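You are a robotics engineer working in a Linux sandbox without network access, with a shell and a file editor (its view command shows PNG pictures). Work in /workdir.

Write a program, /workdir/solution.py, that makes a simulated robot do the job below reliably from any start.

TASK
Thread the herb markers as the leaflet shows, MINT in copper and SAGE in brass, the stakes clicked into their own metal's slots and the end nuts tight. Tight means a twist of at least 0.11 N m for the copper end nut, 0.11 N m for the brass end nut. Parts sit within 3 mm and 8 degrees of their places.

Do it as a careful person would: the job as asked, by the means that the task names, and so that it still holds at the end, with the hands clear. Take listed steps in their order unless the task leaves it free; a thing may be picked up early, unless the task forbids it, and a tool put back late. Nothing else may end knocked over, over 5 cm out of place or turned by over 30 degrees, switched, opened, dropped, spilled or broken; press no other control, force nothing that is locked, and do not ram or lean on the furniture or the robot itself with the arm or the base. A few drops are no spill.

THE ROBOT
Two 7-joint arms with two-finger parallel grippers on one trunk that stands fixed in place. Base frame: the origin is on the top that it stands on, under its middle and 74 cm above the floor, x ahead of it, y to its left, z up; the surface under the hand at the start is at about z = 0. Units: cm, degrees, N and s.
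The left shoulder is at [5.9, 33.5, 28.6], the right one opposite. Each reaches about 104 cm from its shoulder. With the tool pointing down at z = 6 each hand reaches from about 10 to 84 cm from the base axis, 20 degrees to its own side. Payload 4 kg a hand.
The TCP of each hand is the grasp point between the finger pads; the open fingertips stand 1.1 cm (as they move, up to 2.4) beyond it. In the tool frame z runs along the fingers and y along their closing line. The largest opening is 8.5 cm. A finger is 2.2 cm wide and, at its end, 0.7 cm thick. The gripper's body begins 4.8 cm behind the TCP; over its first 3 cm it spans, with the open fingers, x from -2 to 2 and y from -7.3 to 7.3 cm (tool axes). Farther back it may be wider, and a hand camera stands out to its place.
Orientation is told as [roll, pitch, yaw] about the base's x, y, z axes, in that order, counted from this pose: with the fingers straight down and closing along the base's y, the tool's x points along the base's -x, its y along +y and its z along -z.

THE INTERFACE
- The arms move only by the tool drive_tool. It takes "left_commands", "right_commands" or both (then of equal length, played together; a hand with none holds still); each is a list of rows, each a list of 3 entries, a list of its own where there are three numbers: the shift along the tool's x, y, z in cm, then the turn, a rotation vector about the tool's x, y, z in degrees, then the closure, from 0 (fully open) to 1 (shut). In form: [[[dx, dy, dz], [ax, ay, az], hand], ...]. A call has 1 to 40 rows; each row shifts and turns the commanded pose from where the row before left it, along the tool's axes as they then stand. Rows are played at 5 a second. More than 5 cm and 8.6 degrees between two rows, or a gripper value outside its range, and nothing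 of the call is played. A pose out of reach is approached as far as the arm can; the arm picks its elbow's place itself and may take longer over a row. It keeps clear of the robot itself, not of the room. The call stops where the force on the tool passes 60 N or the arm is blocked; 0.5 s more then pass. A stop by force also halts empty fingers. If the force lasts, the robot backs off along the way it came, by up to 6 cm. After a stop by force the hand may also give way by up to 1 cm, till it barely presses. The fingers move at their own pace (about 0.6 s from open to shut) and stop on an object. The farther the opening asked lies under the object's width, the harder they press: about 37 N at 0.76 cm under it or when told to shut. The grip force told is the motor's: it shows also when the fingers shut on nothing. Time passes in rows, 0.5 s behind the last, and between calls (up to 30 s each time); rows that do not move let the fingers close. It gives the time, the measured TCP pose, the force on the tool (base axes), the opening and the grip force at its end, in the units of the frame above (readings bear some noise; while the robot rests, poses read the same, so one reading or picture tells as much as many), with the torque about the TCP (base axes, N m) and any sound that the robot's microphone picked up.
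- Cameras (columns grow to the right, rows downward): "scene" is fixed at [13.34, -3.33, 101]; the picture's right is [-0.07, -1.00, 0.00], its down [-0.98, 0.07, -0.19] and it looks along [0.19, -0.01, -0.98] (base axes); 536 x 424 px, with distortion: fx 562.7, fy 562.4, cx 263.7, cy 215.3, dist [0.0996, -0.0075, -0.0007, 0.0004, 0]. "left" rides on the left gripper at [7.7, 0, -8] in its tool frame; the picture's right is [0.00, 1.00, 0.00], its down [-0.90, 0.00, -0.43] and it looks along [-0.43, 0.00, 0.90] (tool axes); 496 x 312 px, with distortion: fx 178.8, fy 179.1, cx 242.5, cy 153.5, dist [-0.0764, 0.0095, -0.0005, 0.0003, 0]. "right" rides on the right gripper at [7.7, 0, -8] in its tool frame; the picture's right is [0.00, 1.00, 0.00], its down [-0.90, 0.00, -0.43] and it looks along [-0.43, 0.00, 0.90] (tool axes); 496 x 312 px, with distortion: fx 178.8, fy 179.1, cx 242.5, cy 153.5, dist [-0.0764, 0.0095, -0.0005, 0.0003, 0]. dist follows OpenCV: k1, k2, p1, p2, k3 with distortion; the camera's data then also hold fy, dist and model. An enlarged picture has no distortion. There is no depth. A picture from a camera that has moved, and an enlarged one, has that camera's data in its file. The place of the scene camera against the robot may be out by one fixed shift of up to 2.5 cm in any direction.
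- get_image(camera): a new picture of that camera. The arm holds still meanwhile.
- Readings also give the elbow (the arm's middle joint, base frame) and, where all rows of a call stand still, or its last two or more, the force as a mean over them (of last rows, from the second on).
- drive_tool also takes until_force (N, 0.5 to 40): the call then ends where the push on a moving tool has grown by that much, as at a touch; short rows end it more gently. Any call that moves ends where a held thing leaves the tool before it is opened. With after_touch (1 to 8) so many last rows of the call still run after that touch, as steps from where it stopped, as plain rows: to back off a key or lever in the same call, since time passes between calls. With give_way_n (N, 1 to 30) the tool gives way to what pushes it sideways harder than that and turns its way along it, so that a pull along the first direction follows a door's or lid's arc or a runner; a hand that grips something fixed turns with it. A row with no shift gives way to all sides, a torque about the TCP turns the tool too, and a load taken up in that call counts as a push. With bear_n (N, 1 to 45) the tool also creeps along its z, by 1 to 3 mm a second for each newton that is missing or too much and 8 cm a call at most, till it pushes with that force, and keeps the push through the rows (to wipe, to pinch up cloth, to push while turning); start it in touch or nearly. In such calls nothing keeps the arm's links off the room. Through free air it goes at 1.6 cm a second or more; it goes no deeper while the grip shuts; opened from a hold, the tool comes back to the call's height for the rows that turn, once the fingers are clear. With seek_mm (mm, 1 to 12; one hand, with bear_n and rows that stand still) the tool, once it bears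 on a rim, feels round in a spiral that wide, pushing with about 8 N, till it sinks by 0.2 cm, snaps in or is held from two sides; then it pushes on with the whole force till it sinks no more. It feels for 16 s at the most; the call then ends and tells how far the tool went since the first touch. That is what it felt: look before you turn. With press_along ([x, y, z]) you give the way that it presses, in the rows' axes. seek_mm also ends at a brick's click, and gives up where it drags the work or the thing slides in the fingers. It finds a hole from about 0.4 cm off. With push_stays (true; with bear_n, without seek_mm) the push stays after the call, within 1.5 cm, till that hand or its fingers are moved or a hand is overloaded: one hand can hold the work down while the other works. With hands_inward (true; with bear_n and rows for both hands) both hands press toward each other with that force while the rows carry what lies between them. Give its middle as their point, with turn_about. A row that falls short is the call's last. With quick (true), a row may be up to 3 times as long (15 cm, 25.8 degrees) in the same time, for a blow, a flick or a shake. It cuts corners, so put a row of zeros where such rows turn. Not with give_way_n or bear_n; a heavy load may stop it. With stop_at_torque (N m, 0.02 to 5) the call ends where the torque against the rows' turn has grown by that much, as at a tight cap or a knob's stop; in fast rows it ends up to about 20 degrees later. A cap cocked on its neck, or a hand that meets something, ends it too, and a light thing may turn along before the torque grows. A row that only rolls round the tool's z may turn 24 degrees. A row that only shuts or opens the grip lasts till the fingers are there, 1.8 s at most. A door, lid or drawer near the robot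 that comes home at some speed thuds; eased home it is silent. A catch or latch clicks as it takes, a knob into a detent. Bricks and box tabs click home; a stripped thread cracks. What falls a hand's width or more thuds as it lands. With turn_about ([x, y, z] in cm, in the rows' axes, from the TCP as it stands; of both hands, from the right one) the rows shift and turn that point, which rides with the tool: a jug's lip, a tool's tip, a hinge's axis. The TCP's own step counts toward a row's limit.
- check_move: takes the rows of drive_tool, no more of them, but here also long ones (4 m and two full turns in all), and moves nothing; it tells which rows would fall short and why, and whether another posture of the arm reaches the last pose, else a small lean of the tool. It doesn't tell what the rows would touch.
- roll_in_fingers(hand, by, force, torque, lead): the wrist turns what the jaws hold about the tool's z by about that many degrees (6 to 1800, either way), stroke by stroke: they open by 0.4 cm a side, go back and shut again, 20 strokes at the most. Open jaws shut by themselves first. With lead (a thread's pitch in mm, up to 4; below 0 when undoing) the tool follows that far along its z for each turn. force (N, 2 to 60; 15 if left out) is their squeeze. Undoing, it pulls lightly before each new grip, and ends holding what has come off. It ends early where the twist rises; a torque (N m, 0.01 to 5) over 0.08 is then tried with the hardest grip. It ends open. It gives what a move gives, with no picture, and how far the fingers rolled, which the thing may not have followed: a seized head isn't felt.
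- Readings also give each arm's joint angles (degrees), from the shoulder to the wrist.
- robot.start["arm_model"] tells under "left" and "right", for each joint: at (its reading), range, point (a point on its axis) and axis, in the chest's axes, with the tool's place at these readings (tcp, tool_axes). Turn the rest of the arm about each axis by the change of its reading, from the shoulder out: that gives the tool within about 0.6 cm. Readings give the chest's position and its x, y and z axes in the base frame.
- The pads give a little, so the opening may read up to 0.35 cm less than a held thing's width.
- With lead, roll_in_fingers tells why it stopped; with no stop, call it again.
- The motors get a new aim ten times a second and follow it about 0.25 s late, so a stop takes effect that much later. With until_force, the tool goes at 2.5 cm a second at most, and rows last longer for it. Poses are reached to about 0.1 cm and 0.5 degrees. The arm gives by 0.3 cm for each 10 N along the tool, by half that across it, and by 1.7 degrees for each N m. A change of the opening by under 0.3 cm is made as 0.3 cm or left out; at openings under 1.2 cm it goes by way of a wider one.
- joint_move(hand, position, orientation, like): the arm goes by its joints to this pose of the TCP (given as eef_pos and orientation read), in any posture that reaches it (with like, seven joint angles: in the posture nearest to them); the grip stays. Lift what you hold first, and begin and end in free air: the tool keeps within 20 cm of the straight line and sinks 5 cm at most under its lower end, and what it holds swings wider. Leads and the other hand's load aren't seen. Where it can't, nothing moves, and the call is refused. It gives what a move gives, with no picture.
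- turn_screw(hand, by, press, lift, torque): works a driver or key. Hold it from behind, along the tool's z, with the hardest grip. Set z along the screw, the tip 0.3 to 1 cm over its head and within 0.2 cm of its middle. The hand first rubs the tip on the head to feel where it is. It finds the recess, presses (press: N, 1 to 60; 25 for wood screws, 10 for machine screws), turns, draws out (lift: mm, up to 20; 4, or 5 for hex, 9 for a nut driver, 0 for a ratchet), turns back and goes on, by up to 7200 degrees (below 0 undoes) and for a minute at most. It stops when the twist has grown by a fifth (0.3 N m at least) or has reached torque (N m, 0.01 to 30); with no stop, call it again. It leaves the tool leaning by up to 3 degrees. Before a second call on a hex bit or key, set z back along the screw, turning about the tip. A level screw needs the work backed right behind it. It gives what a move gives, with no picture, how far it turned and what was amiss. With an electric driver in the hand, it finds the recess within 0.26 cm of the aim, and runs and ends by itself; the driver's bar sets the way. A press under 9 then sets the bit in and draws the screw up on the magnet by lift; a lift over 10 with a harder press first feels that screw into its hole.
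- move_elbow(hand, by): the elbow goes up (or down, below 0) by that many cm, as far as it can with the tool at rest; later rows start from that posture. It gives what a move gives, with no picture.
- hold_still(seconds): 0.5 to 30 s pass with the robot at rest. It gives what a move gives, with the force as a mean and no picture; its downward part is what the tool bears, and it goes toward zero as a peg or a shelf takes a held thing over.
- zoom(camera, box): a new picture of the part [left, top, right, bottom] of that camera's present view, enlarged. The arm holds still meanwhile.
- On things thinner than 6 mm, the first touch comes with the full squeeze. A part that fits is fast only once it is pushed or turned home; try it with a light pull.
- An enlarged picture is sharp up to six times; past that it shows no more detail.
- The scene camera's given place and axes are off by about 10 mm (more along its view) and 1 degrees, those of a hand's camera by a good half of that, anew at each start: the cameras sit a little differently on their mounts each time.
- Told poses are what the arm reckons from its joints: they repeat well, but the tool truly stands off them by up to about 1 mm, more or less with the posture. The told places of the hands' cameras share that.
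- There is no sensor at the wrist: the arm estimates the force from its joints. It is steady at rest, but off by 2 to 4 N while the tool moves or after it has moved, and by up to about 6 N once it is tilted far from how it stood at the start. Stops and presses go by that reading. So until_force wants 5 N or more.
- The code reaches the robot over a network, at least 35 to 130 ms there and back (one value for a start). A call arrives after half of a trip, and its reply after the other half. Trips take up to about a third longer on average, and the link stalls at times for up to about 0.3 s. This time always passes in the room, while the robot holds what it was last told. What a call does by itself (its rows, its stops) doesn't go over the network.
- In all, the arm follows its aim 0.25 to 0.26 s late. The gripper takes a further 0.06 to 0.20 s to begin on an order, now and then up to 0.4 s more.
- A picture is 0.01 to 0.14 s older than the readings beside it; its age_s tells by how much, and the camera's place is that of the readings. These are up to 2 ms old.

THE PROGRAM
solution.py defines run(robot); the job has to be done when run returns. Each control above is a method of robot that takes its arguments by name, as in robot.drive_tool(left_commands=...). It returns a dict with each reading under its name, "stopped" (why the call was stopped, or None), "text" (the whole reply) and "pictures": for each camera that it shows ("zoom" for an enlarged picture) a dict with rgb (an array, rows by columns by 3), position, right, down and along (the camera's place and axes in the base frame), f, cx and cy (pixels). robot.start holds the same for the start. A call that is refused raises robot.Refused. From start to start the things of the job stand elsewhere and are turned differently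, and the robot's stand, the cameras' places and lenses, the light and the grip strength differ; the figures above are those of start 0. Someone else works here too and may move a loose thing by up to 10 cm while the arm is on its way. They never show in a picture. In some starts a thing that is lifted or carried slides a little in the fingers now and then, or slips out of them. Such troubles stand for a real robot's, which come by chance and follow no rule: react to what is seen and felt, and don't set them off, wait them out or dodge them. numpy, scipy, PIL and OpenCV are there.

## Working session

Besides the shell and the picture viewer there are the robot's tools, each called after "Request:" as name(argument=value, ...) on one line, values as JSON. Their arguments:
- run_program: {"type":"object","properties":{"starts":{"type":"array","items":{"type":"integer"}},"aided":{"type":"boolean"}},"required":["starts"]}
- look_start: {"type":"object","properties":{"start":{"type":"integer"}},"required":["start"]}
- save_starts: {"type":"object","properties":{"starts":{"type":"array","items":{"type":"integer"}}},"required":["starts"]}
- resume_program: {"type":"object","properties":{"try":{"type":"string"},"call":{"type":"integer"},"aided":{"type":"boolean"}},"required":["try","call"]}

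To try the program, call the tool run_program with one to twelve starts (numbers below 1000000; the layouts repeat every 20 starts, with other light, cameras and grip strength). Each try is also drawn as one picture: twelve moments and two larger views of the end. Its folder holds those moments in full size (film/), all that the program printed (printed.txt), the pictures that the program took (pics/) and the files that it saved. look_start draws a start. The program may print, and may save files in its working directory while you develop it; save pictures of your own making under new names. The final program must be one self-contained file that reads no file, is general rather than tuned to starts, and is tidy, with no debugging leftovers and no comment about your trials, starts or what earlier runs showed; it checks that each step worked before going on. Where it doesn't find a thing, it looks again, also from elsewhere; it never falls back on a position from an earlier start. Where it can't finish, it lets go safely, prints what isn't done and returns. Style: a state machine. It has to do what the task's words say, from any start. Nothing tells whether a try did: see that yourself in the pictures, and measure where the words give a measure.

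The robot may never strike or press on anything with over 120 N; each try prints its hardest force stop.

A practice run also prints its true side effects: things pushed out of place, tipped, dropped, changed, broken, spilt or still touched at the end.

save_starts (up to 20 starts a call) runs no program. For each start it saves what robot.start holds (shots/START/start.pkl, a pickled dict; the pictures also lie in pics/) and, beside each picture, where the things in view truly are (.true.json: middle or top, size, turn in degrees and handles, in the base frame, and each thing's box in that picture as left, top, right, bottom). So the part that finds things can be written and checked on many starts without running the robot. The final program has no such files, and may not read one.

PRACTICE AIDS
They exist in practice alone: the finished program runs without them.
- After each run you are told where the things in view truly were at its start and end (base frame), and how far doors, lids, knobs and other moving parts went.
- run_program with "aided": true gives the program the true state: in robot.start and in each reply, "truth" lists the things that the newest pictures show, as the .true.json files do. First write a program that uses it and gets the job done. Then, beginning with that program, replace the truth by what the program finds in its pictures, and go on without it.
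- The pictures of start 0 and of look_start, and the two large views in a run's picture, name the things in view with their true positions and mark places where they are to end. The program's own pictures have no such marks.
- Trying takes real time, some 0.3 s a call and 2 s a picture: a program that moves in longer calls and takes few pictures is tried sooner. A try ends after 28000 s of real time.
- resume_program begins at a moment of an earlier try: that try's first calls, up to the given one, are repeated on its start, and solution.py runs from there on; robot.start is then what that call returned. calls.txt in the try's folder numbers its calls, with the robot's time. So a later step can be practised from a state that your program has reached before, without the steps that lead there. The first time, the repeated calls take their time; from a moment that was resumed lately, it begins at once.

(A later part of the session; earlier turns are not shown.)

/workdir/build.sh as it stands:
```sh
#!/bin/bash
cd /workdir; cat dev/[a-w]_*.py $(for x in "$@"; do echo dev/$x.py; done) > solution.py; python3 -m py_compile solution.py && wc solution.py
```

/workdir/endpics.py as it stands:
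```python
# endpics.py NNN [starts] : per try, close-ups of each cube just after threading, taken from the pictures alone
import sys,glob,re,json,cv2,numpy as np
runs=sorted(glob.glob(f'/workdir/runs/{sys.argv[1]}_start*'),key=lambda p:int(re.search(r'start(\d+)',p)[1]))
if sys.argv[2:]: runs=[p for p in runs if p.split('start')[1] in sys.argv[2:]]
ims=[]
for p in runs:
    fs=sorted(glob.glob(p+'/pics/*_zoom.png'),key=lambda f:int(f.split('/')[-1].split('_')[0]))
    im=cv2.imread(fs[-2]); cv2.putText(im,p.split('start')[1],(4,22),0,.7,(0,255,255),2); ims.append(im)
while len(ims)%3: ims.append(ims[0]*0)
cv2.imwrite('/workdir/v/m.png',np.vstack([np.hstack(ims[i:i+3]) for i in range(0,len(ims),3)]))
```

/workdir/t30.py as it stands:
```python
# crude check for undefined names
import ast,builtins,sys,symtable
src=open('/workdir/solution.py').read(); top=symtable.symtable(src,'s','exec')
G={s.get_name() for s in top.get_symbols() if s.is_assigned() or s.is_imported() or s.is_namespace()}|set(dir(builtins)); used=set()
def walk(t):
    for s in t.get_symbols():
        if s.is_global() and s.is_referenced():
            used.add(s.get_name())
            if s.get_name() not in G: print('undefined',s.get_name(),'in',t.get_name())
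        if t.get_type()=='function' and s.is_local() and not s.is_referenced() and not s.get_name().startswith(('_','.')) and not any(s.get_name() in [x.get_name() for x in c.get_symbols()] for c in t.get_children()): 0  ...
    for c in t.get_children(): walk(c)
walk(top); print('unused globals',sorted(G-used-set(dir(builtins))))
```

Request:
run_program(starts=[18,5,12,3], aided=true)

```text
start 18: the program ran to its end; ended at 1168 s after 485 calls; force stops 0; side effects: none; picture: runs/052_start18/film.png
truly, at the start (base frame, cm): threading jig middle [27.0, 5.0, 3.7], turned 168.0 degrees; round glass bead middle [21.3, -12.6, 0.9], turned 89.0 degrees; teal letter bead middle [32.3, 18.8, 1.7], turned 90.0 degrees; pink letter bead middle [31.7, 31.7, 1.7], turned -119.0 degrees; yellow letter bead middle [42.1, 25.8, 0.9], turned 19.0 degrees; red letter bead middle [24.4, 21.6, 1.7], turned 31.0 degrees; round glass bead middle [22.7, -27.4, 1.4], turned 91.0 degrees; blue letter bead middle [27.3, 38.8, 1.7], turned -57.0 degrees; green letter bead middle [40.6, 22.0, 1.7], turned 86.0 degrees; orange letter bead middle [24.6, 16.2, 0.9], turned 167.0 degrees; purple letter bead middle [40.8, 31.5, 1.7], turned 85.0 degrees; copper marker stake middle [33.8, -13.8, 2.8], turned -97.0 degrees; copper end nut middle [32.1, -27.7, 1.7], turned -143.0 degrees; brass marker stake middle [33.1, -19.3, 2.8], turned -97.0 degrees; brass end nut middle [38.3, -24.5, 1.7], turned 3.0 degrees; leaflet middle [57.8, 2.9, 13.3], turned -92.0 degrees
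truly, at the end (base frame, cm): threading jig middle [27.0, 5.0, 3.7], turned 168.0 degrees; round glass bead middle [22.6, 5.9, 9.2], turned -172.0 degrees; teal letter bead middle [32.3, 18.8, 1.7], turned 90.0 degrees; pink letter bead middle [31.7, 31.7, 1.7], turned -119.0 degrees; yellow letter bead middle [42.1, 25.8, 0.9], turned 19.0 degrees; red letter bead middle [24.4, 21.6, 1.7], turned 31.0 degrees; round glass bead middle [22.7, -27.4, 1.4], turned 91.0 degrees; blue letter bead middle [22.5, 5.8, 10.7], turned 169.0 degrees; green letter bead middle [22.6, 5.8, 12.5], turned 78.0 degrees; orange letter bead middle [22.6, 5.8, 14.3], turned 168.0 degrees; purple letter bead middle [22.6, 5.8, 16.1], turned -11.0 degrees; copper marker stake middle [33.8, -13.8, 2.8], turned -97.0 degrees; copper end nut middle [32.1, -27.7, 1.7], turned -143.0 degrees; brass marker stake middle [22.6, 5.9, 9.5], turned -11.0 degrees; brass end nut middle [22.6, 5.9, 17.9], turned -16.0 degrees; teal t-shirt middle [38.0, -43.7, 3.2], its own corners (two of the hem, then the upper outer ends) [[38.5, -51.6, 0.1], [37.6, -44.4, 0.1], [47.8, -38.7, 0.1], [30.3, -49.2, 0.1]], the middle of its top edge [40.2, -35.3, 0.5], 20% lying open
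PLAN brass {1: 45, 3: -20, 4: 9}
PICK_PART: the fingers did not close on it

start 5: the program ran to its end; ended at 1083 s after 466 calls; force stops 0; side effects: none; picture: runs/052_start5/film.png
truly, at the start (base frame, cm): threading jig middle [25.1, -1.9, 3.7], turned -52.0 degrees; round glass bead middle [18.4, -27.7, 1.4], turned -69.0 degrees; teal letter bead middle [28.6, 32.6, 1.7], turned 36.0 degrees; pink letter bead middle [23.7, 34.0, 1.7], turned 62.0 degrees; yellow letter bead middle [24.4, 14.7, 1.7], turned -157.0 degrees; red letter bead middle [38.1, 16.5, 0.9], turned -71.0 degrees; round glass bead middle [15.6, -15.9, 0.9], turned 90.0 degrees; blue letter bead middle [17.5, 11.2, 0.9], turned -144.0 degrees; green letter bead middle [16.4, 19.5, 0.9], turned -62.0 degrees; orange letter bead middle [20.9, 23.7, 1.7], turned 125.0 degrees; purple letter bead middle [19.4, 14.9, 1.7], turned -108.0 degrees; copper marker stake middle [28.0, -18.5, 2.8], turned -90.0 degrees; copper end nut middle [29.1, -36.6, 0.8], turned -177.0 degrees; brass marker stake middle [28.0, -24.0, 2.8], turned -90.0 degrees; brass end nut middle [22.0, -33.4, 1.7], turned 75.0 degrees; leaflet middle [51.9, 1.6, 13.3], turned -91.0 degrees
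truly, at the end (base frame, cm): threading jig middle [25.1, -1.8, 3.7], turned -52.0 degrees; round glass bead middle [18.4, -27.7, 1.4], turned -69.0 degrees; teal letter bead middle [22.4, 1.7, 10.7], turned -53.0 degrees; pink letter bead middle [22.4, 1.7, 12.5], turned -143.0 degrees; yellow letter bead middle [22.4, 1.7, 14.3], turned -144.0 degrees; red letter bead middle [22.4, 1.7, 16.1], turned -55.0 degrees; round glass bead middle [22.4, 1.8, 9.2], turned 39.0 degrees; blue letter bead middle [17.5, 11.2, 0.9], turned -144.0 degrees; green letter bead middle [16.4, 19.5, 0.9], turned -62.0 degrees; orange letter bead middle [20.9, 23.7, 1.7], turned 125.0 degrees; purple letter bead middle [19.4, 14.9, 1.7], turned -108.0 degrees; copper marker stake middle [22.4, 1.7, 9.5], turned -52.0 degrees; copper end nut middle [22.4, 1.7, 17.9], turned 5.0 degrees; brass marker stake middle [28.0, -24.0, 2.8], turned -90.0 degrees; brass end nut middle [22.0, -33.4, 1.7], turned 75.0 degrees; teal t-shirt middle [32.9, -48.7, 3.1], its own corners (two of the hem, then the upper outer ends) [[33.4, -56.6, 0.1], [32.6, -49.4, 0.1], [42.8, -43.8, 0.1], [25.3, -54.2, 0.1]], the middle of its top edge [35.2, -40.3, 0.5], 20% lying open
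PLAN copper {1: 25, 2: -7, 3: -7}

start 12: the program ran to its end; ended at 754 s after 321 calls; force stops 0; side effects: none; picture: runs/052_start12/film.png
truly, at the start (base frame, cm): threading jig middle [31.1, 8.4, 3.7], turned 1.0 degrees; round glass bead middle [37.2, -31.2, 0.6], turned 62.0 degrees; teal letter bead middle [36.7, 31.7, 1.7], turned -177.0 degrees; pink letter bead middle [26.6, 15.8, 0.9], turned -178.0 degrees; yellow letter bead middle [42.2, 20.2, 0.9], turned -156.0 degrees; red letter bead middle [22.0, 30.6, 1.4], turned -59.0 degrees; round glass bead middle [23.1, -25.7, 1.4], turned -91.0 degrees; blue letter bead middle [31.6, 35.7, 1.7], turned -165.0 degrees; green letter bead middle [24.0, 24.7, 1.7], turned 126.0 degrees; orange letter bead middle [41.9, 29.8, 1.3], turned -54.0 degrees; purple letter bead middle [21.8, 17.5, 0.9], turned -10.0 degrees; copper marker stake middle [33.0, -13.5, 2.8], turned -90.0 degrees; copper end nut middle [30.0, -31.3, 0.9], turned 55.0 degrees; brass marker stake middle [33.0, -19.0, 2.8], turned -90.0 degrees; brass end nut middle [43.2, -23.9, 1.7], turned 166.0 degrees; leaflet middle [55.3, 14.1, 13.3], turned -90.0 degrees
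truly, at the end (base frame, cm): threading jig middle [31.2, 8.4, 3.7], turned 1.0 degrees; round glass bead middle [37.2, -31.2, 0.6], turned 62.0 degrees; teal letter bead middle [36.7, 31.7, 1.7], turned -177.0 degrees; pink letter bead middle [26.6, 15.8, 0.9], turned -178.0 degrees; yellow letter bead middle [42.2, 20.2, 0.9], turned -156.0 degrees; red letter bead middle [22.0, 30.6, 1.4], turned -60.0 degrees; round glass bead middle [35.7, 8.4, 9.2], turned -140.0 degrees; blue letter bead middle [35.8, 8.3, 10.7], turned -180.0 degrees; green letter bead middle [35.7, 8.3, 12.5], turned 90.0 degrees; orange letter bead middle [35.7, 8.4, 14.3], turned -89.0 degrees; purple letter bead middle [35.7, 8.3, 16.1], turned 1.0 degrees; copper marker stake middle [33.0, -13.5, 2.8], turned -90.0 degrees; copper end nut middle [30.0, -31.3, 0.9], turned 55.0 degrees; brass marker stake middle [35.7, 8.4, 9.5], turned 1.0 degrees; brass end nut middle [35.7, 8.4, 17.9], turned 50.0 degrees; teal t-shirt middle [38.0, -43.7, 3.2], its own corners (two of the hem, then the upper outer ends) [[38.5, -51.6, 0.1], [37.6, -44.4, 0.1], [47.8, -38.7, 0.1], [30.3, -49.2, 0.1]], the middle of its top edge [40.2, -35.3, 0.5], 20% lying open
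PLAN brass {3: 12, 4: -10}

start 3: the program ran to its end; ended at 889 s after 390 calls; force stops 0; side effects: none; picture: runs/052_start3/film.png
truly, at the start (base frame, cm): threading jig middle [30.3, 0.3, 3.7], turned 54.0 degrees; round glass bead middle [42.3, -36.2, 0.6], turned 81.0 degrees; teal letter bead middle [39.4, 25.6, 1.7], turned -124.0 degrees; pink letter bead middle [20.9, 28.4, 0.9], turned -100.0 degrees; yellow letter bead middle [33.9, 30.0, 1.7], turned -174.0 degrees; red letter bead middle [25.4, 19.5, 1.7], turned -17.0 degrees; round glass bead middle [26.0, -36.4, 0.6], turned -95.0 degrees; blue letter bead middle [26.5, 15.2, 1.7], turned 168.0 degrees; green letter bead middle [35.1, 36.7, 0.9], turned 177.0 degrees; orange letter bead middle [25.3, 36.1, 0.9], turned 155.0 degrees; purple letter bead middle [32.5, 21.2, 1.7], turned -51.0 degrees; copper marker stake middle [33.0, -18.5, 2.8], turned -90.0 degrees; copper end nut middle [24.0, -29.9, 1.7], turned -153.0 degrees; brass marker stake middle [33.0, -24.0, 2.8], turned -90.0 degrees; brass end nut middle [24.3, -13.6, 0.9], turned -146.0 degrees; white letter bead middle [37.4, 20.9, 1.7], turned -87.0 degrees
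truly, at the end (base frame, cm): threading jig middle [30.3, 0.3, 3.7], turned 54.0 degrees; round glass bead middle [42.3, -36.2, 0.6], turned 81.0 degrees; teal letter bead middle [27.6, -3.4, 10.7], turned -127.0 degrees; pink letter bead middle [27.7, -3.3, 12.5], turned 52.0 degrees; yellow letter bead middle [27.7, -3.4, 14.3], turned -126.0 degrees; red letter bead middle [27.7, -3.3, 16.1], turned 51.0 degrees; round glass bead middle [27.7, -3.3, 9.2], turned -32.0 degrees; blue letter bead middle [26.5, 15.2, 1.7], turned 168.0 degrees; green letter bead middle [35.1, 36.7, 0.9], turned 177.0 degrees; orange letter bead middle [25.3, 36.1, 0.9], turned 155.0 degrees; purple letter bead middle [32.5, 21.2, 1.7], turned -51.0 degrees; copper marker stake middle [27.7, -3.4, 9.5], turned 54.0 degrees; copper end nut middle [27.7, -3.4, 17.9], turned -8.0 degrees; brass marker stake middle [33.0, -24.0, 2.8], turned -90.0 degrees; brass end nut middle [24.3, -13.6, 0.9], turned -146.0 degrees; teal t-shirt middle [38.0, -48.7, 3.2], its own corners (two of the hem, then the upper outer ends) [[38.5, -56.6, 0.1], [37.6, -49.4, 0.1], [47.8, -43.7, 0.1], [30.3, -54.2, 0.1]], the middle of its top edge [40.2, -40.3, 0.5], 20% lying open
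PLAN copper {1: -5, 2: -7, 3: -7, 4: -9}
PICK_PART: the fingers did not close on it
```

```bash
cd /workdir; ./build.sh; awk 'length>120' solution.py | wc -l; python3 t30.py; grep -n -i "pickle\|open(\|truth\|debug\|start 0\|trial" solution.py | head; python3 -m pyflakes solution.py 2>/dev/null | head; cp solution.py /tmp/sol_I.py; rm -rf /tmp/dev_I; cp -r dev /tmp/dev_I; head -30 solution.py
```

```text
  2608  16202 132876 solution.py
0
unused globals ['Step', '_', 'pattern', 'run']
"""Threads the herb markers: MINT on the copper stake, SAGE on the brass one.

Lengths are in cm, angles in degrees and forces in N. Poses are 4 x 4 matrices.
"""
import collections
import copy
import enum
import itertools

import cv2
import numpy as np
from numpy.linalg import inv as inverse
from scipy import ndimage, optimize
from scipy.sparse.csgraph import dijkstra
from scipy.spatial.transform import Rotation

X, Y, Z = np.eye(3)
HANDS = ("left", "right")
OTHER = {"left": "right", "right": "left"}


# ---------------------------------------------------------------- geometry

def unit(v):
    v = np.asarray(v, float)
    return v / np.maximum(np.linalg.norm(v, axis=-1, keepdims=True), 1e-12)


def turn(axis, degrees):
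    """The rotation matrix (or matrices) for a turn about an axis."""
```

Request:
run_program(starts=[210,211,212,213,214,215,216,217,218,219])

```text
start 210: the program ran to its end; ended at 1433 s after 597 calls; force stops 0; side effects: none; picture: runs/053_start210/film.png
truly, at the start (base frame, cm): threading jig middle [29.6, -1.0, 3.7], turned -173.0 degrees; round glass bead middle [33.2, -40.9, 1.4], turned -5.0 degrees; teal letter bead middle [40.2, 23.4, 1.7], turned -27.0 degrees; pink letter bead middle [42.1, 15.4, 1.3], turned -51.0 degrees; yellow letter bead middle [28.2, 27.8, 1.7], turned 160.0 degrees; red letter bead middle [26.2, 9.9, 1.7], turned 128.0 degrees; round glass bead middle [34.1, -19.4, 0.6], turned -139.0 degrees; blue letter bead middle [24.6, 22.3, 1.7], turned 169.0 degrees; green letter bead middle [24.1, 27.0, 1.7], turned 86.0 degrees; orange letter bead middle [20.9, 17.4, 0.9], turned 88.0 degrees; purple letter bead middle [21.5, 13.4, 0.9], turned -2.0 degrees; copper marker stake middle [31.7, -25.4, 2.8], turned -86.0 degrees; copper end nut middle [45.3, -24.2, 0.9], turned 16.0 degrees; brass marker stake middle [32.1, -30.9, 2.8], turned -86.0 degrees; brass end nut middle [26.6, -22.6, 1.7], turned 83.0 degrees; leaflet middle [54.9, 5.4, 13.3], turned -92.0 degrees
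truly, at the end (base frame, cm): threading jig middle [29.6, -1.0, 3.7], turned -173.0 degrees; round glass bead middle [34.1, -0.4, 9.2], turned 8.0 degrees; teal letter bead middle [34.0, -0.5, 10.7], turned -84.0 degrees; pink letter bead middle [34.1, -0.5, 12.5], turned -84.0 degrees; yellow letter bead middle [34.0, -0.5, 14.3], turned -173.0 degrees; red letter bead middle [34.1, -0.4, 16.1], turned -173.0 degrees; round glass bead middle [25.1, -1.5, 9.2], turned -140.0 degrees; blue letter bead middle [25.2, -1.5, 10.7], turned -173.0 degrees; green letter bead middle [25.1, -1.5, 12.5], turned 97.0 degrees; orange letter bead middle [25.1, -1.5, 14.3], turned 6.0 degrees; purple letter bead middle [25.2, -1.5, 16.1], turned 7.0 degrees; copper marker stake middle [34.0, -0.5, 9.5], turned 7.0 degrees; copper end nut middle [34.0, -0.5, 17.9], turned -168.0 degrees; brass marker stake middle [25.1, -1.5, 9.5], turned 7.0 degrees; brass end nut middle [25.1, -1.5, 17.9], turned 84.0 degrees; purple cloth middle [46.8, 43.3, 1.6], its own corners [[43.3, 54.5, 0.1], [37.9, 41.1, 1.3], [44.1, 27.6, 2.2], [57.8, 45.7, 0.1]], 37% lying open
PICK_PART: the fingers did not close on it

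start 211: the program ran to its end; ended at 1582 s after 721 calls; force stops 0; side effects: none; picture: runs/053_start211/film.png
truly, at the start (base frame, cm): threading jig middle [31.7, 0.6, 3.7], turned -14.0 degrees; round glass bead middle [31.4, -31.2, 0.6], turned 17.0 degrees; teal letter bead middle [31.5, 34.9, 1.7], turned 130.0 degrees; pink letter bead middle [23.6, 29.8, 1.7], turned 144.0 degrees; yellow letter bead middle [41.2, 30.2, 1.7], turned -11.0 degrees; red letter bead middle [32.1, 41.1, 0.9], turned -9.0 degrees; round glass bead middle [20.0, -10.1, 0.9], turned -86.0 degrees; blue letter bead middle [21.6, 39.6, 0.9], turned 94.0 degrees; green letter bead middle [24.2, 36.5, 1.7], turned 15.0 degrees; orange letter bead middle [29.1, 24.3, 1.7], turned -123.0 degrees; purple letter bead middle [25.4, 20.0, 1.7], turned 132.0 degrees; copper marker stake middle [32.5, -12.9, 2.8], turned -89.0 degrees; copper end nut middle [23.3, -26.0, 1.7], turned 150.0 degrees; brass marker stake middle [32.6, -18.4, 2.8], turned -89.0 degrees; brass end nut middle [38.7, -27.1, 1.7], turned 177.0 degrees; leaflet middle [56.2, 6.7, 13.3], turned -87.0 degrees
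truly, at the end (base frame, cm): threading jig middle [31.7, 0.5, 3.7], turned -14.0 degrees; round glass bead middle [36.1, -0.6, 9.2], turned 75.0 degrees; teal letter bead middle [27.3, 1.6, 10.7], turned 76.0 degrees; pink letter bead middle [27.4, 1.7, 12.5], turned 166.0 degrees; yellow letter bead middle [27.4, 1.7, 14.3], turned -104.0 degrees; red letter bead middle [27.3, 1.7, 16.1], turned -102.0 degrees; round glass bead middle [27.3, 1.6, 9.2], turned 25.0 degrees; blue letter bead middle [36.1, -0.5, 10.7], turned -104.0 degrees; green letter bead middle [36.1, -0.6, 12.5], turned -14.0 degrees; orange letter bead middle [36.1, -0.6, 14.3], turned -104.0 degrees; purple letter bead middle [36.1, -0.6, 16.1], turned 166.0 degrees; copper marker stake middle [27.4, 1.6, 9.5], turned -11.0 degrees; copper end nut middle [27.4, 1.6, 17.9], turned -39.0 degrees; brass marker stake middle [36.1, -0.6, 9.5], turned -14.0 degrees; brass end nut middle [36.1, -0.6, 17.9], turned -49.0 degrees; teal t-shirt middle [38.0, -43.7, 3.2], its own corners (two of the hem, then the upper outer ends) [[38.5, -51.6, 0.1], [37.6, -44.4, 0.1], [47.8, -38.7, 0.1], [30.3, -49.2, 0.1]], the middle of its top edge [40.2, -35.3, 0.5], 20% lying open

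start 212: the program ran to its end; ended at 1408 s after 592 calls; force stops 0; side effects: none; picture: runs/053_start212/film.png
truly, at the start (base frame, cm): threading jig middle [31.1, 8.4, 3.7], turned 1.0 degrees; round glass bead middle [37.2, -31.2, 0.6], turned 62.0 degrees; teal letter bead middle [36.7, 31.7, 1.7], turned -177.0 degrees; pink letter bead middle [26.6, 15.8, 0.9], turned -178.0 degrees; yellow letter bead middle [42.3, 20.2, 0.9], turned -156.0 degrees; red letter bead middle [22.0, 30.6, 1.4], turned -59.0 degrees; round glass bead middle [23.1, -25.7, 1.4], turned -91.0 degrees; blue letter bead middle [31.6, 35.7, 1.7], turned -165.0 degrees; green letter bead middle [24.0, 24.7, 1.7], turned 126.0 degrees; orange letter bead middle [41.9, 29.8, 1.3], turned -54.0 degrees; purple letter bead middle [21.8, 17.5, 0.9], turned -10.0 degrees; copper marker stake middle [33.0, -13.5, 2.8], turned -90.0 degrees; copper end nut middle [30.0, -31.3, 0.9], turned 55.0 degrees; brass marker stake middle [33.0, -19.0, 2.8], turned -90.0 degrees; brass end nut middle [43.2, -23.9, 1.7], turned 166.0 degrees; leaflet middle [55.3, 14.0, 13.3], turned -90.0 degrees
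truly, at the end (base frame, cm): threading jig middle [31.1, 8.3, 3.7], turned 1.0 degrees; round glass bead middle [35.7, 8.4, 9.2], turned 134.0 degrees; teal letter bead middle [26.7, 8.3, 10.7], turned -179.0 degrees; pink letter bead middle [26.7, 8.2, 12.5], turned -178.0 degrees; yellow letter bead middle [26.7, 8.2, 14.3], turned -178.0 degrees; red letter bead middle [26.7, 8.2, 16.1], turned 2.0 degrees; round glass bead middle [26.6, 8.2, 9.2], turned -138.0 degrees; blue letter bead middle [35.6, 8.4, 10.7], turned -178.0 degrees; green letter bead middle [35.6, 8.4, 12.5], turned 92.0 degrees; orange letter bead middle [35.6, 8.3, 14.3], turned -88.0 degrees; purple letter bead middle [35.6, 8.3, 16.1], turned 93.0 degrees; copper marker stake middle [26.6, 8.2, 9.5], turned 1.0 degrees; copper end nut middle [26.6, 8.2, 17.9], turned 178.0 degrees; brass marker stake middle [35.6, 8.4, 9.5], turned 1.0 degrees; brass end nut middle [35.6, 8.4, 17.9], turned -80.0 degrees; teal t-shirt middle [38.0, -43.7, 3.2], its own corners (two of the hem, then the upper outer ends) [[38.4, -51.6, 0.1], [37.6, -44.4, 0.1], [47.8, -38.8, 0.1], [30.3, -49.2, 0.1]], the middle of its top edge [40.2, -35.3, 0.5], 20% lying open

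start 213: the program ran to its end; ended at 1205 s after 503 calls; force stops 0; side effects: none; picture: runs/053_start213/film.png
truly, at the start (base frame, cm): threading jig middle [27.2, 0.0, 3.7], turned -170.0 degrees; round glass bead middle [45.2, -29.4, 0.6], turned -97.0 degrees; teal letter bead middle [42.1, 12.8, 0.9], turned -32.0 degrees; pink letter bead middle [29.2, 33.4, 1.7], turned -17.0 degrees; yellow letter bead middle [33.8, 37.2, 0.9], turned 163.0 degrees; red letter bead middle [29.8, 17.1, 1.7], turned 126.0 degrees; round glass bead middle [31.1, -36.5, 0.6], turned 76.0 degrees; blue letter bead middle [24.3, 12.5, 1.7], turned 157.0 degrees; green letter bead middle [42.1, 25.6, 0.9], turned -99.0 degrees; orange letter bead middle [30.4, 27.0, 1.7], turned -115.0 degrees; purple letter bead middle [25.2, 16.4, 1.7], turned 65.0 degrees; copper marker stake middle [31.7, -18.0, 2.8], turned -90.0 degrees; copper end nut middle [37.5, -30.0, 1.7], turned -46.0 degrees; brass marker stake middle [31.7, -23.5, 2.8], turned -90.0 degrees; brass end nut middle [30.0, -29.0, 1.7], turned -155.0 degrees; leaflet middle [56.9, 1.3, 13.3], turned -90.0 degrees
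truly, at the end (base frame, cm): threading jig middle [27.2, -0.1, 3.7], turned -170.0 degrees; round glass bead middle [31.7, 0.7, 9.2], turned -12.0 degrees; teal letter bead middle [31.7, 0.7, 10.7], turned -80.0 degrees; pink letter bead middle [29.2, 33.4, 1.7], turned -17.0 degrees; yellow letter bead middle [33.8, 37.2, 0.9], turned 163.0 degrees; red letter bead middle [29.8, 17.1, 1.7], turned 126.0 degrees; round glass bead middle [22.8, -0.8, 9.2], turned 159.0 degrees; blue letter bead middle [22.8, -0.7, 10.7], turned -170.0 degrees; green letter bead middle [39.8, -10.3, 0.9], turned -120.0 degrees; orange letter bead middle [30.4, 27.0, 1.7], turned -115.0 degrees; purple letter bead middle [25.2, 16.4, 1.7], turned 65.0 degrees; copper marker stake middle [31.6, 0.7, 9.5], turned -171.0 degrees; copper end nut middle [37.5, -30.0, 1.7], turned -46.0 degrees; brass marker stake middle [22.8, -0.8, 9.5], turned 10.0 degrees; brass end nut middle [30.0, -29.0, 1.7], turned -155.0 degrees; teal t-shirt middle [38.0, -48.7, 3.2], its own corners (two of the hem, then the upper outer ends) [[38.5, -56.6, 0.1], [37.6, -49.4, 0.1], [47.8, -43.7, 0.1], [30.3, -54.2, 0.1]], the middle of its top edge [40.2, -40.3, 0.5], 20% lying open
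HAND_OVER: the fingers met something on their way to the rod
Nothing is to be found for: G bead on the brass stake
Not done: G bead on the brass stake
Not done: N bead on the copper stake
Not done: A bead on the brass stake
Not done: I bead on the copper stake
Not done: S bead on the brass stake
Not done: M bead on the copper stake
Not done: copper end nut on the copper stake
Not done: brass end nut on the brass stake

start 214: the program ran to its end; ended at 1541 s after 661 calls; force stops 0; side effects: none; picture: runs/053_start214/film.png
truly, at the start (base frame, cm): threading jig middle [28.6, 4.0, 3.7], turned -147.0 degrees; round glass bead middle [38.5, -28.8, 1.4], turned 37.0 degrees; teal letter bead middle [33.7, 18.5, 1.7], turned -17.0 degrees; pink letter bead middle [32.7, 36.0, 1.7], turned -78.0 degrees; yellow letter bead middle [22.7, 16.3, 0.9], turned -39.0 degrees; red letter bead middle [38.6, 31.8, 1.7], turned -161.0 degrees; round glass bead middle [20.3, -12.1, 0.9], turned 94.0 degrees; blue letter bead middle [25.8, 41.8, 0.9], turned -146.0 degrees; green letter bead middle [32.0, 31.4, 1.7], turned 16.0 degrees; orange letter bead middle [20.4, 28.1, 0.9], turned 89.0 degrees; purple letter bead middle [27.4, 16.1, 0.9], turned -105.0 degrees; copper marker stake middle [32.4, -12.9, 2.8], turned -90.0 degrees; copper end nut middle [43.1, -13.5, 1.7], turned 59.0 degrees; brass marker stake middle [32.4, -18.4, 2.8], turned -90.0 degrees; brass end nut middle [27.2, -24.8, 1.7], turned 148.0 degrees; leaflet middle [57.2, 6.0, 13.3], turned -87.0 degrees
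truly, at the end (base frame, cm): threading jig middle [28.6, 3.9, 3.7], turned -147.0 degrees; round glass bead middle [24.8, 1.5, 9.2], turned 101.0 degrees; teal letter bead middle [32.5, 6.4, 10.7], turned -58.0 degrees; pink letter bead middle [32.4, 6.4, 12.5], turned -147.0 degrees; yellow letter bead middle [32.4, 6.4, 14.3], turned 33.0 degrees; red letter bead middle [32.4, 6.5, 16.1], turned 123.0 degrees; round glass bead middle [32.4, 6.3, 9.2], turned 151.0 degrees; blue letter bead middle [24.8, 1.5, 10.7], turned 122.0 degrees; green letter bead middle [24.8, 1.6, 12.5], turned -58.0 degrees; orange letter bead middle [24.8, 1.6, 14.3], turned -58.0 degrees; purple letter bead middle [24.8, 1.5, 16.1], turned -58.0 degrees; copper marker stake middle [32.4, 6.4, 9.5], turned 33.0 degrees; copper end nut middle [32.4, 6.4, 17.9], turned -58.0 degrees; brass marker stake middle [24.8, 1.5, 9.5], turned 33.0 degrees; brass end nut middle [24.8, 1.5, 17.9], turned 176.0 degrees; teal t-shirt middle [38.0, -43.7, 3.2], its own corners (two of the hem, then the upper outer ends) [[38.4, -51.6, 0.1], [37.6, -44.4, 0.1], [47.8, -38.8, 0.1], [30.3, -49.2, 0.1]], the middle of its top edge [40.2, -35.3, 0.5], 20% lying open

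start 215: the program ran to its end; ended at 1502 s after 680 calls; force stops 0; side effects: none; picture: runs/053_start215/film.png
truly, at the start (base frame, cm): threading jig middle [34.2, -8.0, 3.7], turned 39.0 degrees; round glass bead middle [36.5, -35.8, 1.4], turned -95.0 degrees; teal letter bead middle [27.8, 14.3, 1.7], turned -161.0 degrees; pink letter bead middle [28.1, 28.8, 1.7], turned 5.0 degrees; yellow letter bead middle [24.1, 8.7, 1.7], turned -53.0 degrees; red letter bead middle [28.9, 4.8, 0.9], turned 155.0 degrees; round glass bead middle [26.9, -36.0, 1.4], turned -153.0 degrees; blue letter bead middle [28.3, 22.1, 1.7], turned -151.0 degrees; green letter bead middle [34.9, 24.5, 1.7], turned 152.0 degrees; orange letter bead middle [32.8, 12.6, 1.7], turned -66.0 degrees; purple letter bead middle [20.7, 20.9, 0.9], turned 78.0 degrees; copper marker stake middle [32.5, -24.1, 2.8], turned -91.0 degrees; copper end nut middle [45.4, -28.5, 0.9], turned -40.0 degrees; brass marker stake middle [32.4, -29.6, 2.8], turned -91.0 degrees; brass end nut middle [42.9, -37.2, 1.7], turned 116.0 degrees; leaflet middle [57.7, -3.4, 13.3], turned -90.0 degrees
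truly, at the end (base frame, cm): threading jig middle [34.2, -8.0, 3.7], turned 38.0 degrees; round glass bead middle [37.6, -5.1, 9.2], turned -39.0 degrees; teal letter bead middle [30.6, -10.8, 10.7], turned -141.0 degrees; pink letter bead middle [30.7, -10.8, 12.5], turned -49.0 degrees; yellow letter bead middle [30.7, -10.8, 14.3], turned -48.0 degrees; red letter bead middle [30.7, -10.9, 16.1], turned 130.0 degrees; round glass bead middle [30.6, -10.7, 9.2], turned -178.0 degrees; blue letter bead middle [37.7, -5.2, 10.7], turned -142.0 degrees; green letter bead middle [37.7, -5.1, 12.5], turned 129.0 degrees; orange letter bead middle [37.7, -5.1, 14.3], turned -51.0 degrees; purple letter bead middle [37.7, -5.1, 16.1], turned 129.0 degrees; copper marker stake middle [30.6, -10.8, 9.5], turned 38.0 degrees; copper end nut middle [30.6, -10.8, 17.9], turned 38.0 degrees; brass marker stake middle [37.7, -5.2, 9.5], turned 39.0 degrees; brass end nut middle [37.7, -5.2, 17.9], turned -122.0 degrees; purple cloth middle [46.7, 43.4, 1.6], its own corners [[43.3, 54.6, 0.1], [37.9, 41.1, 1.3], [44.1, 27.6, 2.2], [57.8, 45.7, 0.1]], 37% lying open
THREAD: the copper end nut did not find the rod
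THREAD: the copper end nut did not find the rod

start 216: the program ran to its end; ended at 1774 s after 793 calls; force stops 0; side effects: none; picture: runs/053_start216/film.png
truly, at the start (base frame, cm): threading jig middle [23.7, 2.9, 3.7], turned 172.0 degrees; teal letter bead middle [11.7, 16.2, 0.9], turned 129.0 degrees; pink letter bead middle [24.8, 14.4, 0.9], turned -44.0 degrees; yellow letter bead middle [13.1, 20.1, 1.7], turned -21.0 degrees; red letter bead middle [16.7, 21.3, 1.7], turned -59.0 degrees; round glass bead middle [31.0, -21.5, 1.4], turned 74.0 degrees; blue letter bead middle [13.3, 30.7, 1.7], turned 38.0 degrees; green letter bead middle [13.4, 34.5, 1.7], turned -34.0 degrees; orange letter bead middle [22.1, 37.5, 1.7], turned -111.0 degrees; purple letter bead middle [11.4, 26.1, 0.9], turned -120.0 degrees; copper marker stake middle [22.7, -12.9, 2.8], turned -88.0 degrees; copper end nut middle [32.8, -26.7, 1.7], turned 31.0 degrees; brass marker stake middle [22.9, -18.4, 2.8], turned -88.0 degrees; brass end nut middle [9.7, -5.8, 0.8], turned -164.0 degrees; leaflet middle [47.3, 2.2, 13.3], turned -90.0 degrees; grey letter bead middle [27.4, 20.7, 1.7], turned -80.0 degrees
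truly, at the end (base frame, cm): threading jig middle [23.8, 2.9, 3.7], turned 172.0 degrees; round glass bead middle [28.2, 2.3, 9.2], turned 6.0 degrees; teal letter bead middle [28.3, 2.3, 10.7], turned 172.0 degrees; pink letter bead middle [28.3, 2.3, 12.5], turned -7.0 degrees; yellow letter bead middle [28.2, 2.3, 14.3], turned -97.0 degrees; red letter bead middle [28.3, 2.3, 16.1], turned -97.0 degrees; round glass bead middle [19.4, 3.5, 9.2], turned 78.0 degrees; blue letter bead middle [19.3, 3.6, 10.7], turned 81.0 degrees; green letter bead middle [19.3, 3.5, 12.5], turned -9.0 degrees; orange letter bead middle [19.4, 3.6, 14.3], turned 82.0 degrees; purple letter bead middle [19.4, 3.5, 16.1], turned 174.0 degrees; copper marker stake middle [28.2, 2.3, 9.5], turned -8.0 degrees; copper end nut middle [28.2, 2.3, 17.9], turned -36.0 degrees; brass marker stake middle [19.3, 3.5, 9.5], turned -8.0 degrees; brass end nut middle [19.3, 3.5, 17.9], turned 131.0 degrees; teal t-shirt middle [28.0, -43.7, 3.2], its own corners (two of the hem, then the upper outer ends) [[28.5, -51.6, 0.1], [27.6, -44.4, 0.1], [37.8, -38.7, 0.1], [20.3, -49.2, 0.1]], the middle of its top edge [30.2, -35.3, 0.5], 20% lying open
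PICK_PART: it has slipped out of the fingers

start 217: the program ran to its end; ended at 1388 s after 614 calls; force stops 0; side effects: none; picture: runs/053_start217/film.png
truly, at the start (base frame, cm): threading jig middle [38.5, -3.4, 3.7], turned 64.0 degrees; round glass bead middle [27.2, -34.6, 1.4], turned -30.0 degrees; teal letter bead middle [47.2, 17.4, 0.9], turned 4.0 degrees; pink letter bead middle [36.8, 13.5, 1.7], turned -147.0 degrees; yellow letter bead middle [31.2, 32.9, 1.7], turned -114.0 degrees; red letter bead middle [45.8, 11.1, 0.9], turned 64.0 degrees; round glass bead middle [44.0, -33.8, 1.4], turned 122.0 degrees; blue letter bead middle [33.1, 21.6, 1.7], turned -172.0 degrees; green letter bead middle [39.6, 32.3, 1.7], turned 153.0 degrees; orange letter bead middle [25.4, 16.7, 0.9], turned -67.0 degrees; purple letter bead middle [25.7, 33.7, 0.9], turned 163.0 degrees; copper marker stake middle [38.0, -18.5, 2.8], turned -90.0 degrees; copper end nut middle [49.6, -36.4, 0.9], turned -168.0 degrees; brass marker stake middle [38.0, -24.0, 2.8], turned -90.0 degrees; brass end nut middle [42.4, -27.7, 1.7], turned -35.0 degrees; green bead board middle [37.9, -25.0, 1.3], turned -90.0 degrees
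truly, at the end (base frame, cm): threading jig middle [38.6, -3.4, 3.7], turned 64.0 degrees; round glass bead middle [36.6, -7.5, 9.2], turned -40.0 degrees; teal letter bead middle [36.6, -7.4, 10.7], turned -27.0 degrees; pink letter bead middle [36.6, -7.5, 12.5], turned -116.0 degrees; yellow letter bead middle [36.6, -7.5, 14.3], turned -115.0 degrees; red letter bead middle [36.6, -7.5, 16.1], turned 65.0 degrees; round glass bead middle [40.5, 0.7, 9.2], turned 178.0 degrees; blue letter bead middle [40.5, 0.6, 10.7], turned 154.0 degrees; green letter bead middle [40.5, 0.7, 12.5], turned 154.0 degrees; orange letter bead middle [40.5, 0.7, 14.3], turned 64.0 degrees; purple letter bead middle [40.5, 0.7, 16.1], turned -115.0 degrees; copper marker stake middle [36.6, -7.5, 9.5], turned 64.0 degrees; copper end nut middle [36.6, -7.5, 17.9], turned -82.0 degrees; brass marker stake middle [40.6, 0.6, 9.5], turned 64.0 degrees; brass end nut middle [40.6, 0.6, 17.9], turned -128.0 degrees; teal t-shirt middle [43.0, -48.7, 3.2], its own corners (two of the hem, then the upper outer ends) [[43.5, -56.6, 0.1], [42.6, -49.4, 0.1], [52.8, -43.7, 0.1], [35.3, -54.2, 0.1]], the middle of its top edge [45.2, -40.3, 0.5], 20% lying open

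start 218: the program ran to its end; ended at 1374 s after 601 calls; force stops 0; side effects: none; picture: runs/053_start218/film.png
truly, at the start (base frame, cm): threading jig middle [27.0, 5.0, 3.7], turned 168.0 degrees; round glass bead middle [21.3, -12.6, 0.9], turned 89.0 degrees; teal letter bead middle [32.3, 18.8, 1.7], turned 90.0 degrees; pink letter bead middle [31.7, 31.7, 1.7], turned -119.0 degrees; yellow letter bead middle [42.1, 25.8, 0.9], turned 19.0 degrees; red letter bead middle [24.4, 21.6, 1.7], turned 31.0 degrees; round glass bead middle [22.7, -27.4, 1.4], turned 91.0 degrees; blue letter bead middle [27.3, 38.8, 1.7], turned -57.0 degrees; green letter bead middle [40.6, 22.0, 1.7], turned 86.0 degrees; orange letter bead middle [24.6, 16.2, 0.9], turned 167.0 degrees; purple letter bead middle [40.8, 31.5, 1.7], turned 85.0 degrees; copper marker stake middle [33.8, -13.8, 2.8], turned -97.0 degrees; copper end nut middle [32.1, -27.7, 1.7], turned -143.0 degrees; brass marker stake middle [33.1, -19.3, 2.8], turned -97.0 degrees; brass end nut middle [38.3, -24.5, 1.7], turned 3.0 degrees; green bead board middle [32.9, -20.3, 1.3], turned -97.0 degrees
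truly, at the end (base frame, cm): threading jig middle [27.1, 5.1, 3.7], turned 168.0 degrees; round glass bead middle [31.5, 4.2, 9.2], turned 90.0 degrees; teal letter bead middle [31.5, 4.3, 10.7], turned 79.0 degrees; pink letter bead middle [31.5, 4.1, 12.5], turned 168.0 degrees; yellow letter bead middle [31.5, 4.1, 14.3], turned -12.0 degrees; red letter bead middle [31.5, 4.1, 16.1], turned -13.0 degrees; round glass bead middle [22.7, 6.1, 9.2], turned 30.0 degrees; blue letter bead middle [22.7, 6.1, 10.7], turned 168.0 degrees; green letter bead middle [22.7, 6.1, 12.5], turned 79.0 degrees; orange letter bead middle [22.7, 6.0, 14.3], turned 170.0 degrees; purple letter bead middle [22.7, 6.0, 16.1], turned -8.0 degrees; copper marker stake middle [31.5, 4.2, 9.5], turned -11.0 degrees; copper end nut middle [31.5, 4.2, 17.9], turned 31.0 degrees; brass marker stake middle [22.7, 6.0, 9.5], turned -12.0 degrees; brass end nut middle [22.7, 6.0, 17.9], turned -72.0 degrees; teal t-shirt middle [38.0, -43.7, 3.2], its own corners (two of the hem, then the upper outer ends) [[38.5, -51.6, 0.1], [37.6, -44.4, 0.1], [47.8, -38.7, 0.1], [30.3, -49.2, 0.1]], the middle of its top edge [40.2, -35.3, 0.5], 20% lying open

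start 219: the program ran to its end; ended at 1572 s after 669 calls; force stops 0; side effects: none; picture: runs/053_start219/film.png
truly, at the start (base frame, cm): threading jig middle [28.4, -12.0, 3.7], turned 6.0 degrees; round glass bead middle [26.8, -43.8, 1.4], turned 140.0 degrees; teal letter bead middle [37.2, 7.5, 0.9], turned -62.0 degrees; pink letter bead middle [22.9, 4.7, 1.7], turned -157.0 degrees; yellow letter bead middle [19.0, 1.1, 0.9], turned 65.0 degrees; red letter bead middle [25.5, 18.8, 1.7], turned -16.0 degrees; round glass bead middle [16.0, -31.8, 0.6], turned -115.0 degrees; blue letter bead middle [35.3, 1.4, 1.3], turned 48.0 degrees; green letter bead middle [27.7, 13.3, 1.7], turned -164.0 degrees; orange letter bead middle [38.2, 13.0, 0.9], turned 152.0 degrees; purple letter bead middle [26.5, 25.8, 0.9], turned 89.0 degrees; copper marker stake middle [28.0, -28.5, 2.8], turned -90.0 degrees; copper end nut middle [38.4, -45.9, 0.9], turned -107.0 degrees; brass marker stake middle [28.0, -34.0, 2.8], turned -90.0 degrees; brass end nut middle [17.0, -43.7, 1.7], turned -6.0 degrees; leaflet middle [52.3, -2.4, 13.3], turned -94.0 degrees
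truly, at the end (base frame, cm): threading jig middle [28.4, -12.1, 3.7], turned 7.0 degrees; round glass bead middle [23.9, -12.6, 9.2], turned 137.0 degrees; teal letter bead middle [24.0, -12.6, 10.7], turned -83.0 degrees; pink letter bead middle [23.9, -12.7, 12.5], turned -173.0 degrees; yellow letter bead middle [24.0, -12.6, 14.3], turned 97.0 degrees; red letter bead middle [24.0, -12.7, 16.1], turned 7.0 degrees; round glass bead middle [32.9, -11.6, 9.2], turned 138.0 degrees; blue letter bead middle [32.9, -11.6, 10.7], turned 96.0 degrees; green letter bead middle [32.9, -11.6, 12.5], turned -174.0 degrees; orange letter bead middle [32.9, -11.6, 14.3], turned 6.0 degrees; purple letter bead middle [32.9, -11.6, 16.1], turned 6.0 degrees; copper marker stake middle [23.9, -12.6, 9.5], turned 6.0 degrees; copper end nut middle [23.9, -12.6, 17.9], turned 48.0 degrees; brass marker stake middle [32.9, -11.6, 9.5], turned 7.0 degrees; brass end nut middle [32.9, -11.6, 17.9], turned 86.0 degrees; purple cloth middle [41.8, 38.3, 1.6], its own corners [[38.3, 49.5, 0.1], [32.9, 36.0, 1.4], [39.1, 22.6, 2.2], [52.8, 40.7, 0.1]], 37% lying open
```

```bash
cd /workdir; python3 endpics.py 053; cp v/m.png v/end053.png; cat plainpics.py; grep -c . runs/053_start213/calls.txt; ls runs/053_start213/ runs/053_start213/pics | head -20; awk 'NR>=225 && NR<=330' runs/053_start213/calls.txt | cut -c1-110
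```

```text
# helper for plain runs: zoom pictures by call number
import sys,glob,re,json,cv2,numpy as np
def calls(run): return [(int(l.split()[0]),float(l.split()[1]),l.split()[3]) for l in open(f'/workdir/runs/{run}/calls.txt') if re.match(r'\d+ [\d.]+ s \w+',l)]
def zooms(run):
    fs=sorted(glob.glob(f'/workdir/runs/{run}/pics/*_zoom.png'),key=lambda f:int(f.split('/')[-1].split('_')[0]))
    ns=[n for n,t,c in calls(run) if c=='zoom']
    return dict(zip(ns[-len(fs):],fs))
def sheet(items,cols,scale):
    ims=[]
    for tag,f in items:
        im=cv2.resize(cv2.imread(f),None,fx=scale,fy=scale,interpolation=cv2.INTER_AREA); cv2.putText(im,str(tag),(4,18),0,.6,(0,255,255),2); ims.append(im)
    while len(ims)%cols: ims.append(ims[0]*0)
    cv2.imwrite('/workdir/v/m.png',np.vstack([np.hstack(ims[i:i+cols]) for i in range(0,len(ims),cols)]))
if __name__=='__main__':
    Z=zooms(sys.argv[1]); sheet([(n,Z[int(n)]) for n in sys.argv[4:]],int(sys.argv[2]),float(sys.argv[3]))
501
runs/053_start213/:
calls.txt
film
film.png
pics
printed.txt
solution.py

runs/053_start213/pics:
000_left.json
000_left.png
000_right.json
000_right.png
000_scene.json
000_scene.png
004_zoom.json
004_zoom.png
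005_left.json
005_left.png
009_zoom.json
225 512.6 s zoom
226 514.5 s drive_tool
227 514.7 s zoom
228 519.5 s drive_tool
229 521.5 s joint_move
230 521.6 s zoom
231 522.7 s drive_tool
232 524.3 s drive_tool
233 525.5 s drive_tool
234 525.6 s zoom
235 527.2 s drive_tool
236 530.0 s joint_move
237 531.5 s joint_move
238 531.6 s zoom
239 531.9 s zoom
240 532.9 s drive_tool
241 533.7 s drive_tool
242 536.1 s drive_tool
243 539.3 s drive_tool
244 540.3 s drive_tool
245 542.3 s drive_tool
246 543.5 s drive_tool
247 543.6 s zoom
248 543.9 s zoom
249 544.2 s zoom
250 553.7 s joint_move
251 557.5 s drive_tool
252 564.8 s joint_move
253 564.9 s zoom
254 566.0 s drive_tool
255 567.6 s drive_tool
256 568.6 s drive_tool
257 568.7 s zoom
258 570.3 s drive_tool
259 576.6 s joint_move
260 576.8 s zoom
261 577.9 s drive_tool
262 579.5 s drive_tool
263 580.8 s drive_tool
264 582.2 s drive_tool
265 584.3 s joint_move
266 584.4 s zoom
267 586.2 s drive_tool
268 586.3 s zoom
269 588.9 s drive_tool
270 591.4 s joint_move
271 591.5 s zoom
272 592.5 s drive_tool
273 594.2 s drive_tool
274 595.4 s drive_tool
275 595.5 s zoom
276 597.0 s drive_tool
277 602.2 s joint_move
278 605.4 s joint_move
279 610.5 s joint_move
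280 610.6 s zoom
281 611.8 s drive_tool
282 613.6 s drive_tool
283 614.8 s drive_tool
284 616.2 s drive_tool
285 622.1 s joint_move
286 625.1 s joint_move
287 628.8 s joint_move
288 628.9 s zoom
289 630.8 s drive_tool
290 630.9 s zoom
291 641.9 s joint_move
292 642.0 s zoom
293 644.8 s joint_move
294 645.0 s zoom
295 650.8 s joint_move
296 650.9 s zoom
297 652.7 s drive_tool
298 652.8 s zoom
299 658.9 s joint_move
300 662.8 s joint_move
301 663.0 s zoom
302 664.8 s drive_tool
303 664.9 s zoom
304 670.3 s joint_move
305 670.4 s zoom
306 677.5 s joint_move
307 681.9 s joint_move
308 682.0 s zoom
309 683.8 s drive_tool
310 683.9 s zoom
311 691.7 s joint_move
312 691.8 s zoom
313 693.6 s drive_tool
314 693.7 s zoom
315 706.5 s joint_move
316 706.6 s zoom
317 708.4 s drive_tool
318 708.5 s zoom
319 713.8 s joint_move
320 717.0 s joint_move
321 717.1 s zoom
322 718.9 s drive_tool
323 719.0 s zoom
324 723.1 s joint_move
325 729.3 s joint_move
326 729.4 s zoom
327 732.7 s joint_move
328 732.8 s zoom
329 744.3 s joint_move
330 744.4 s zoom
```

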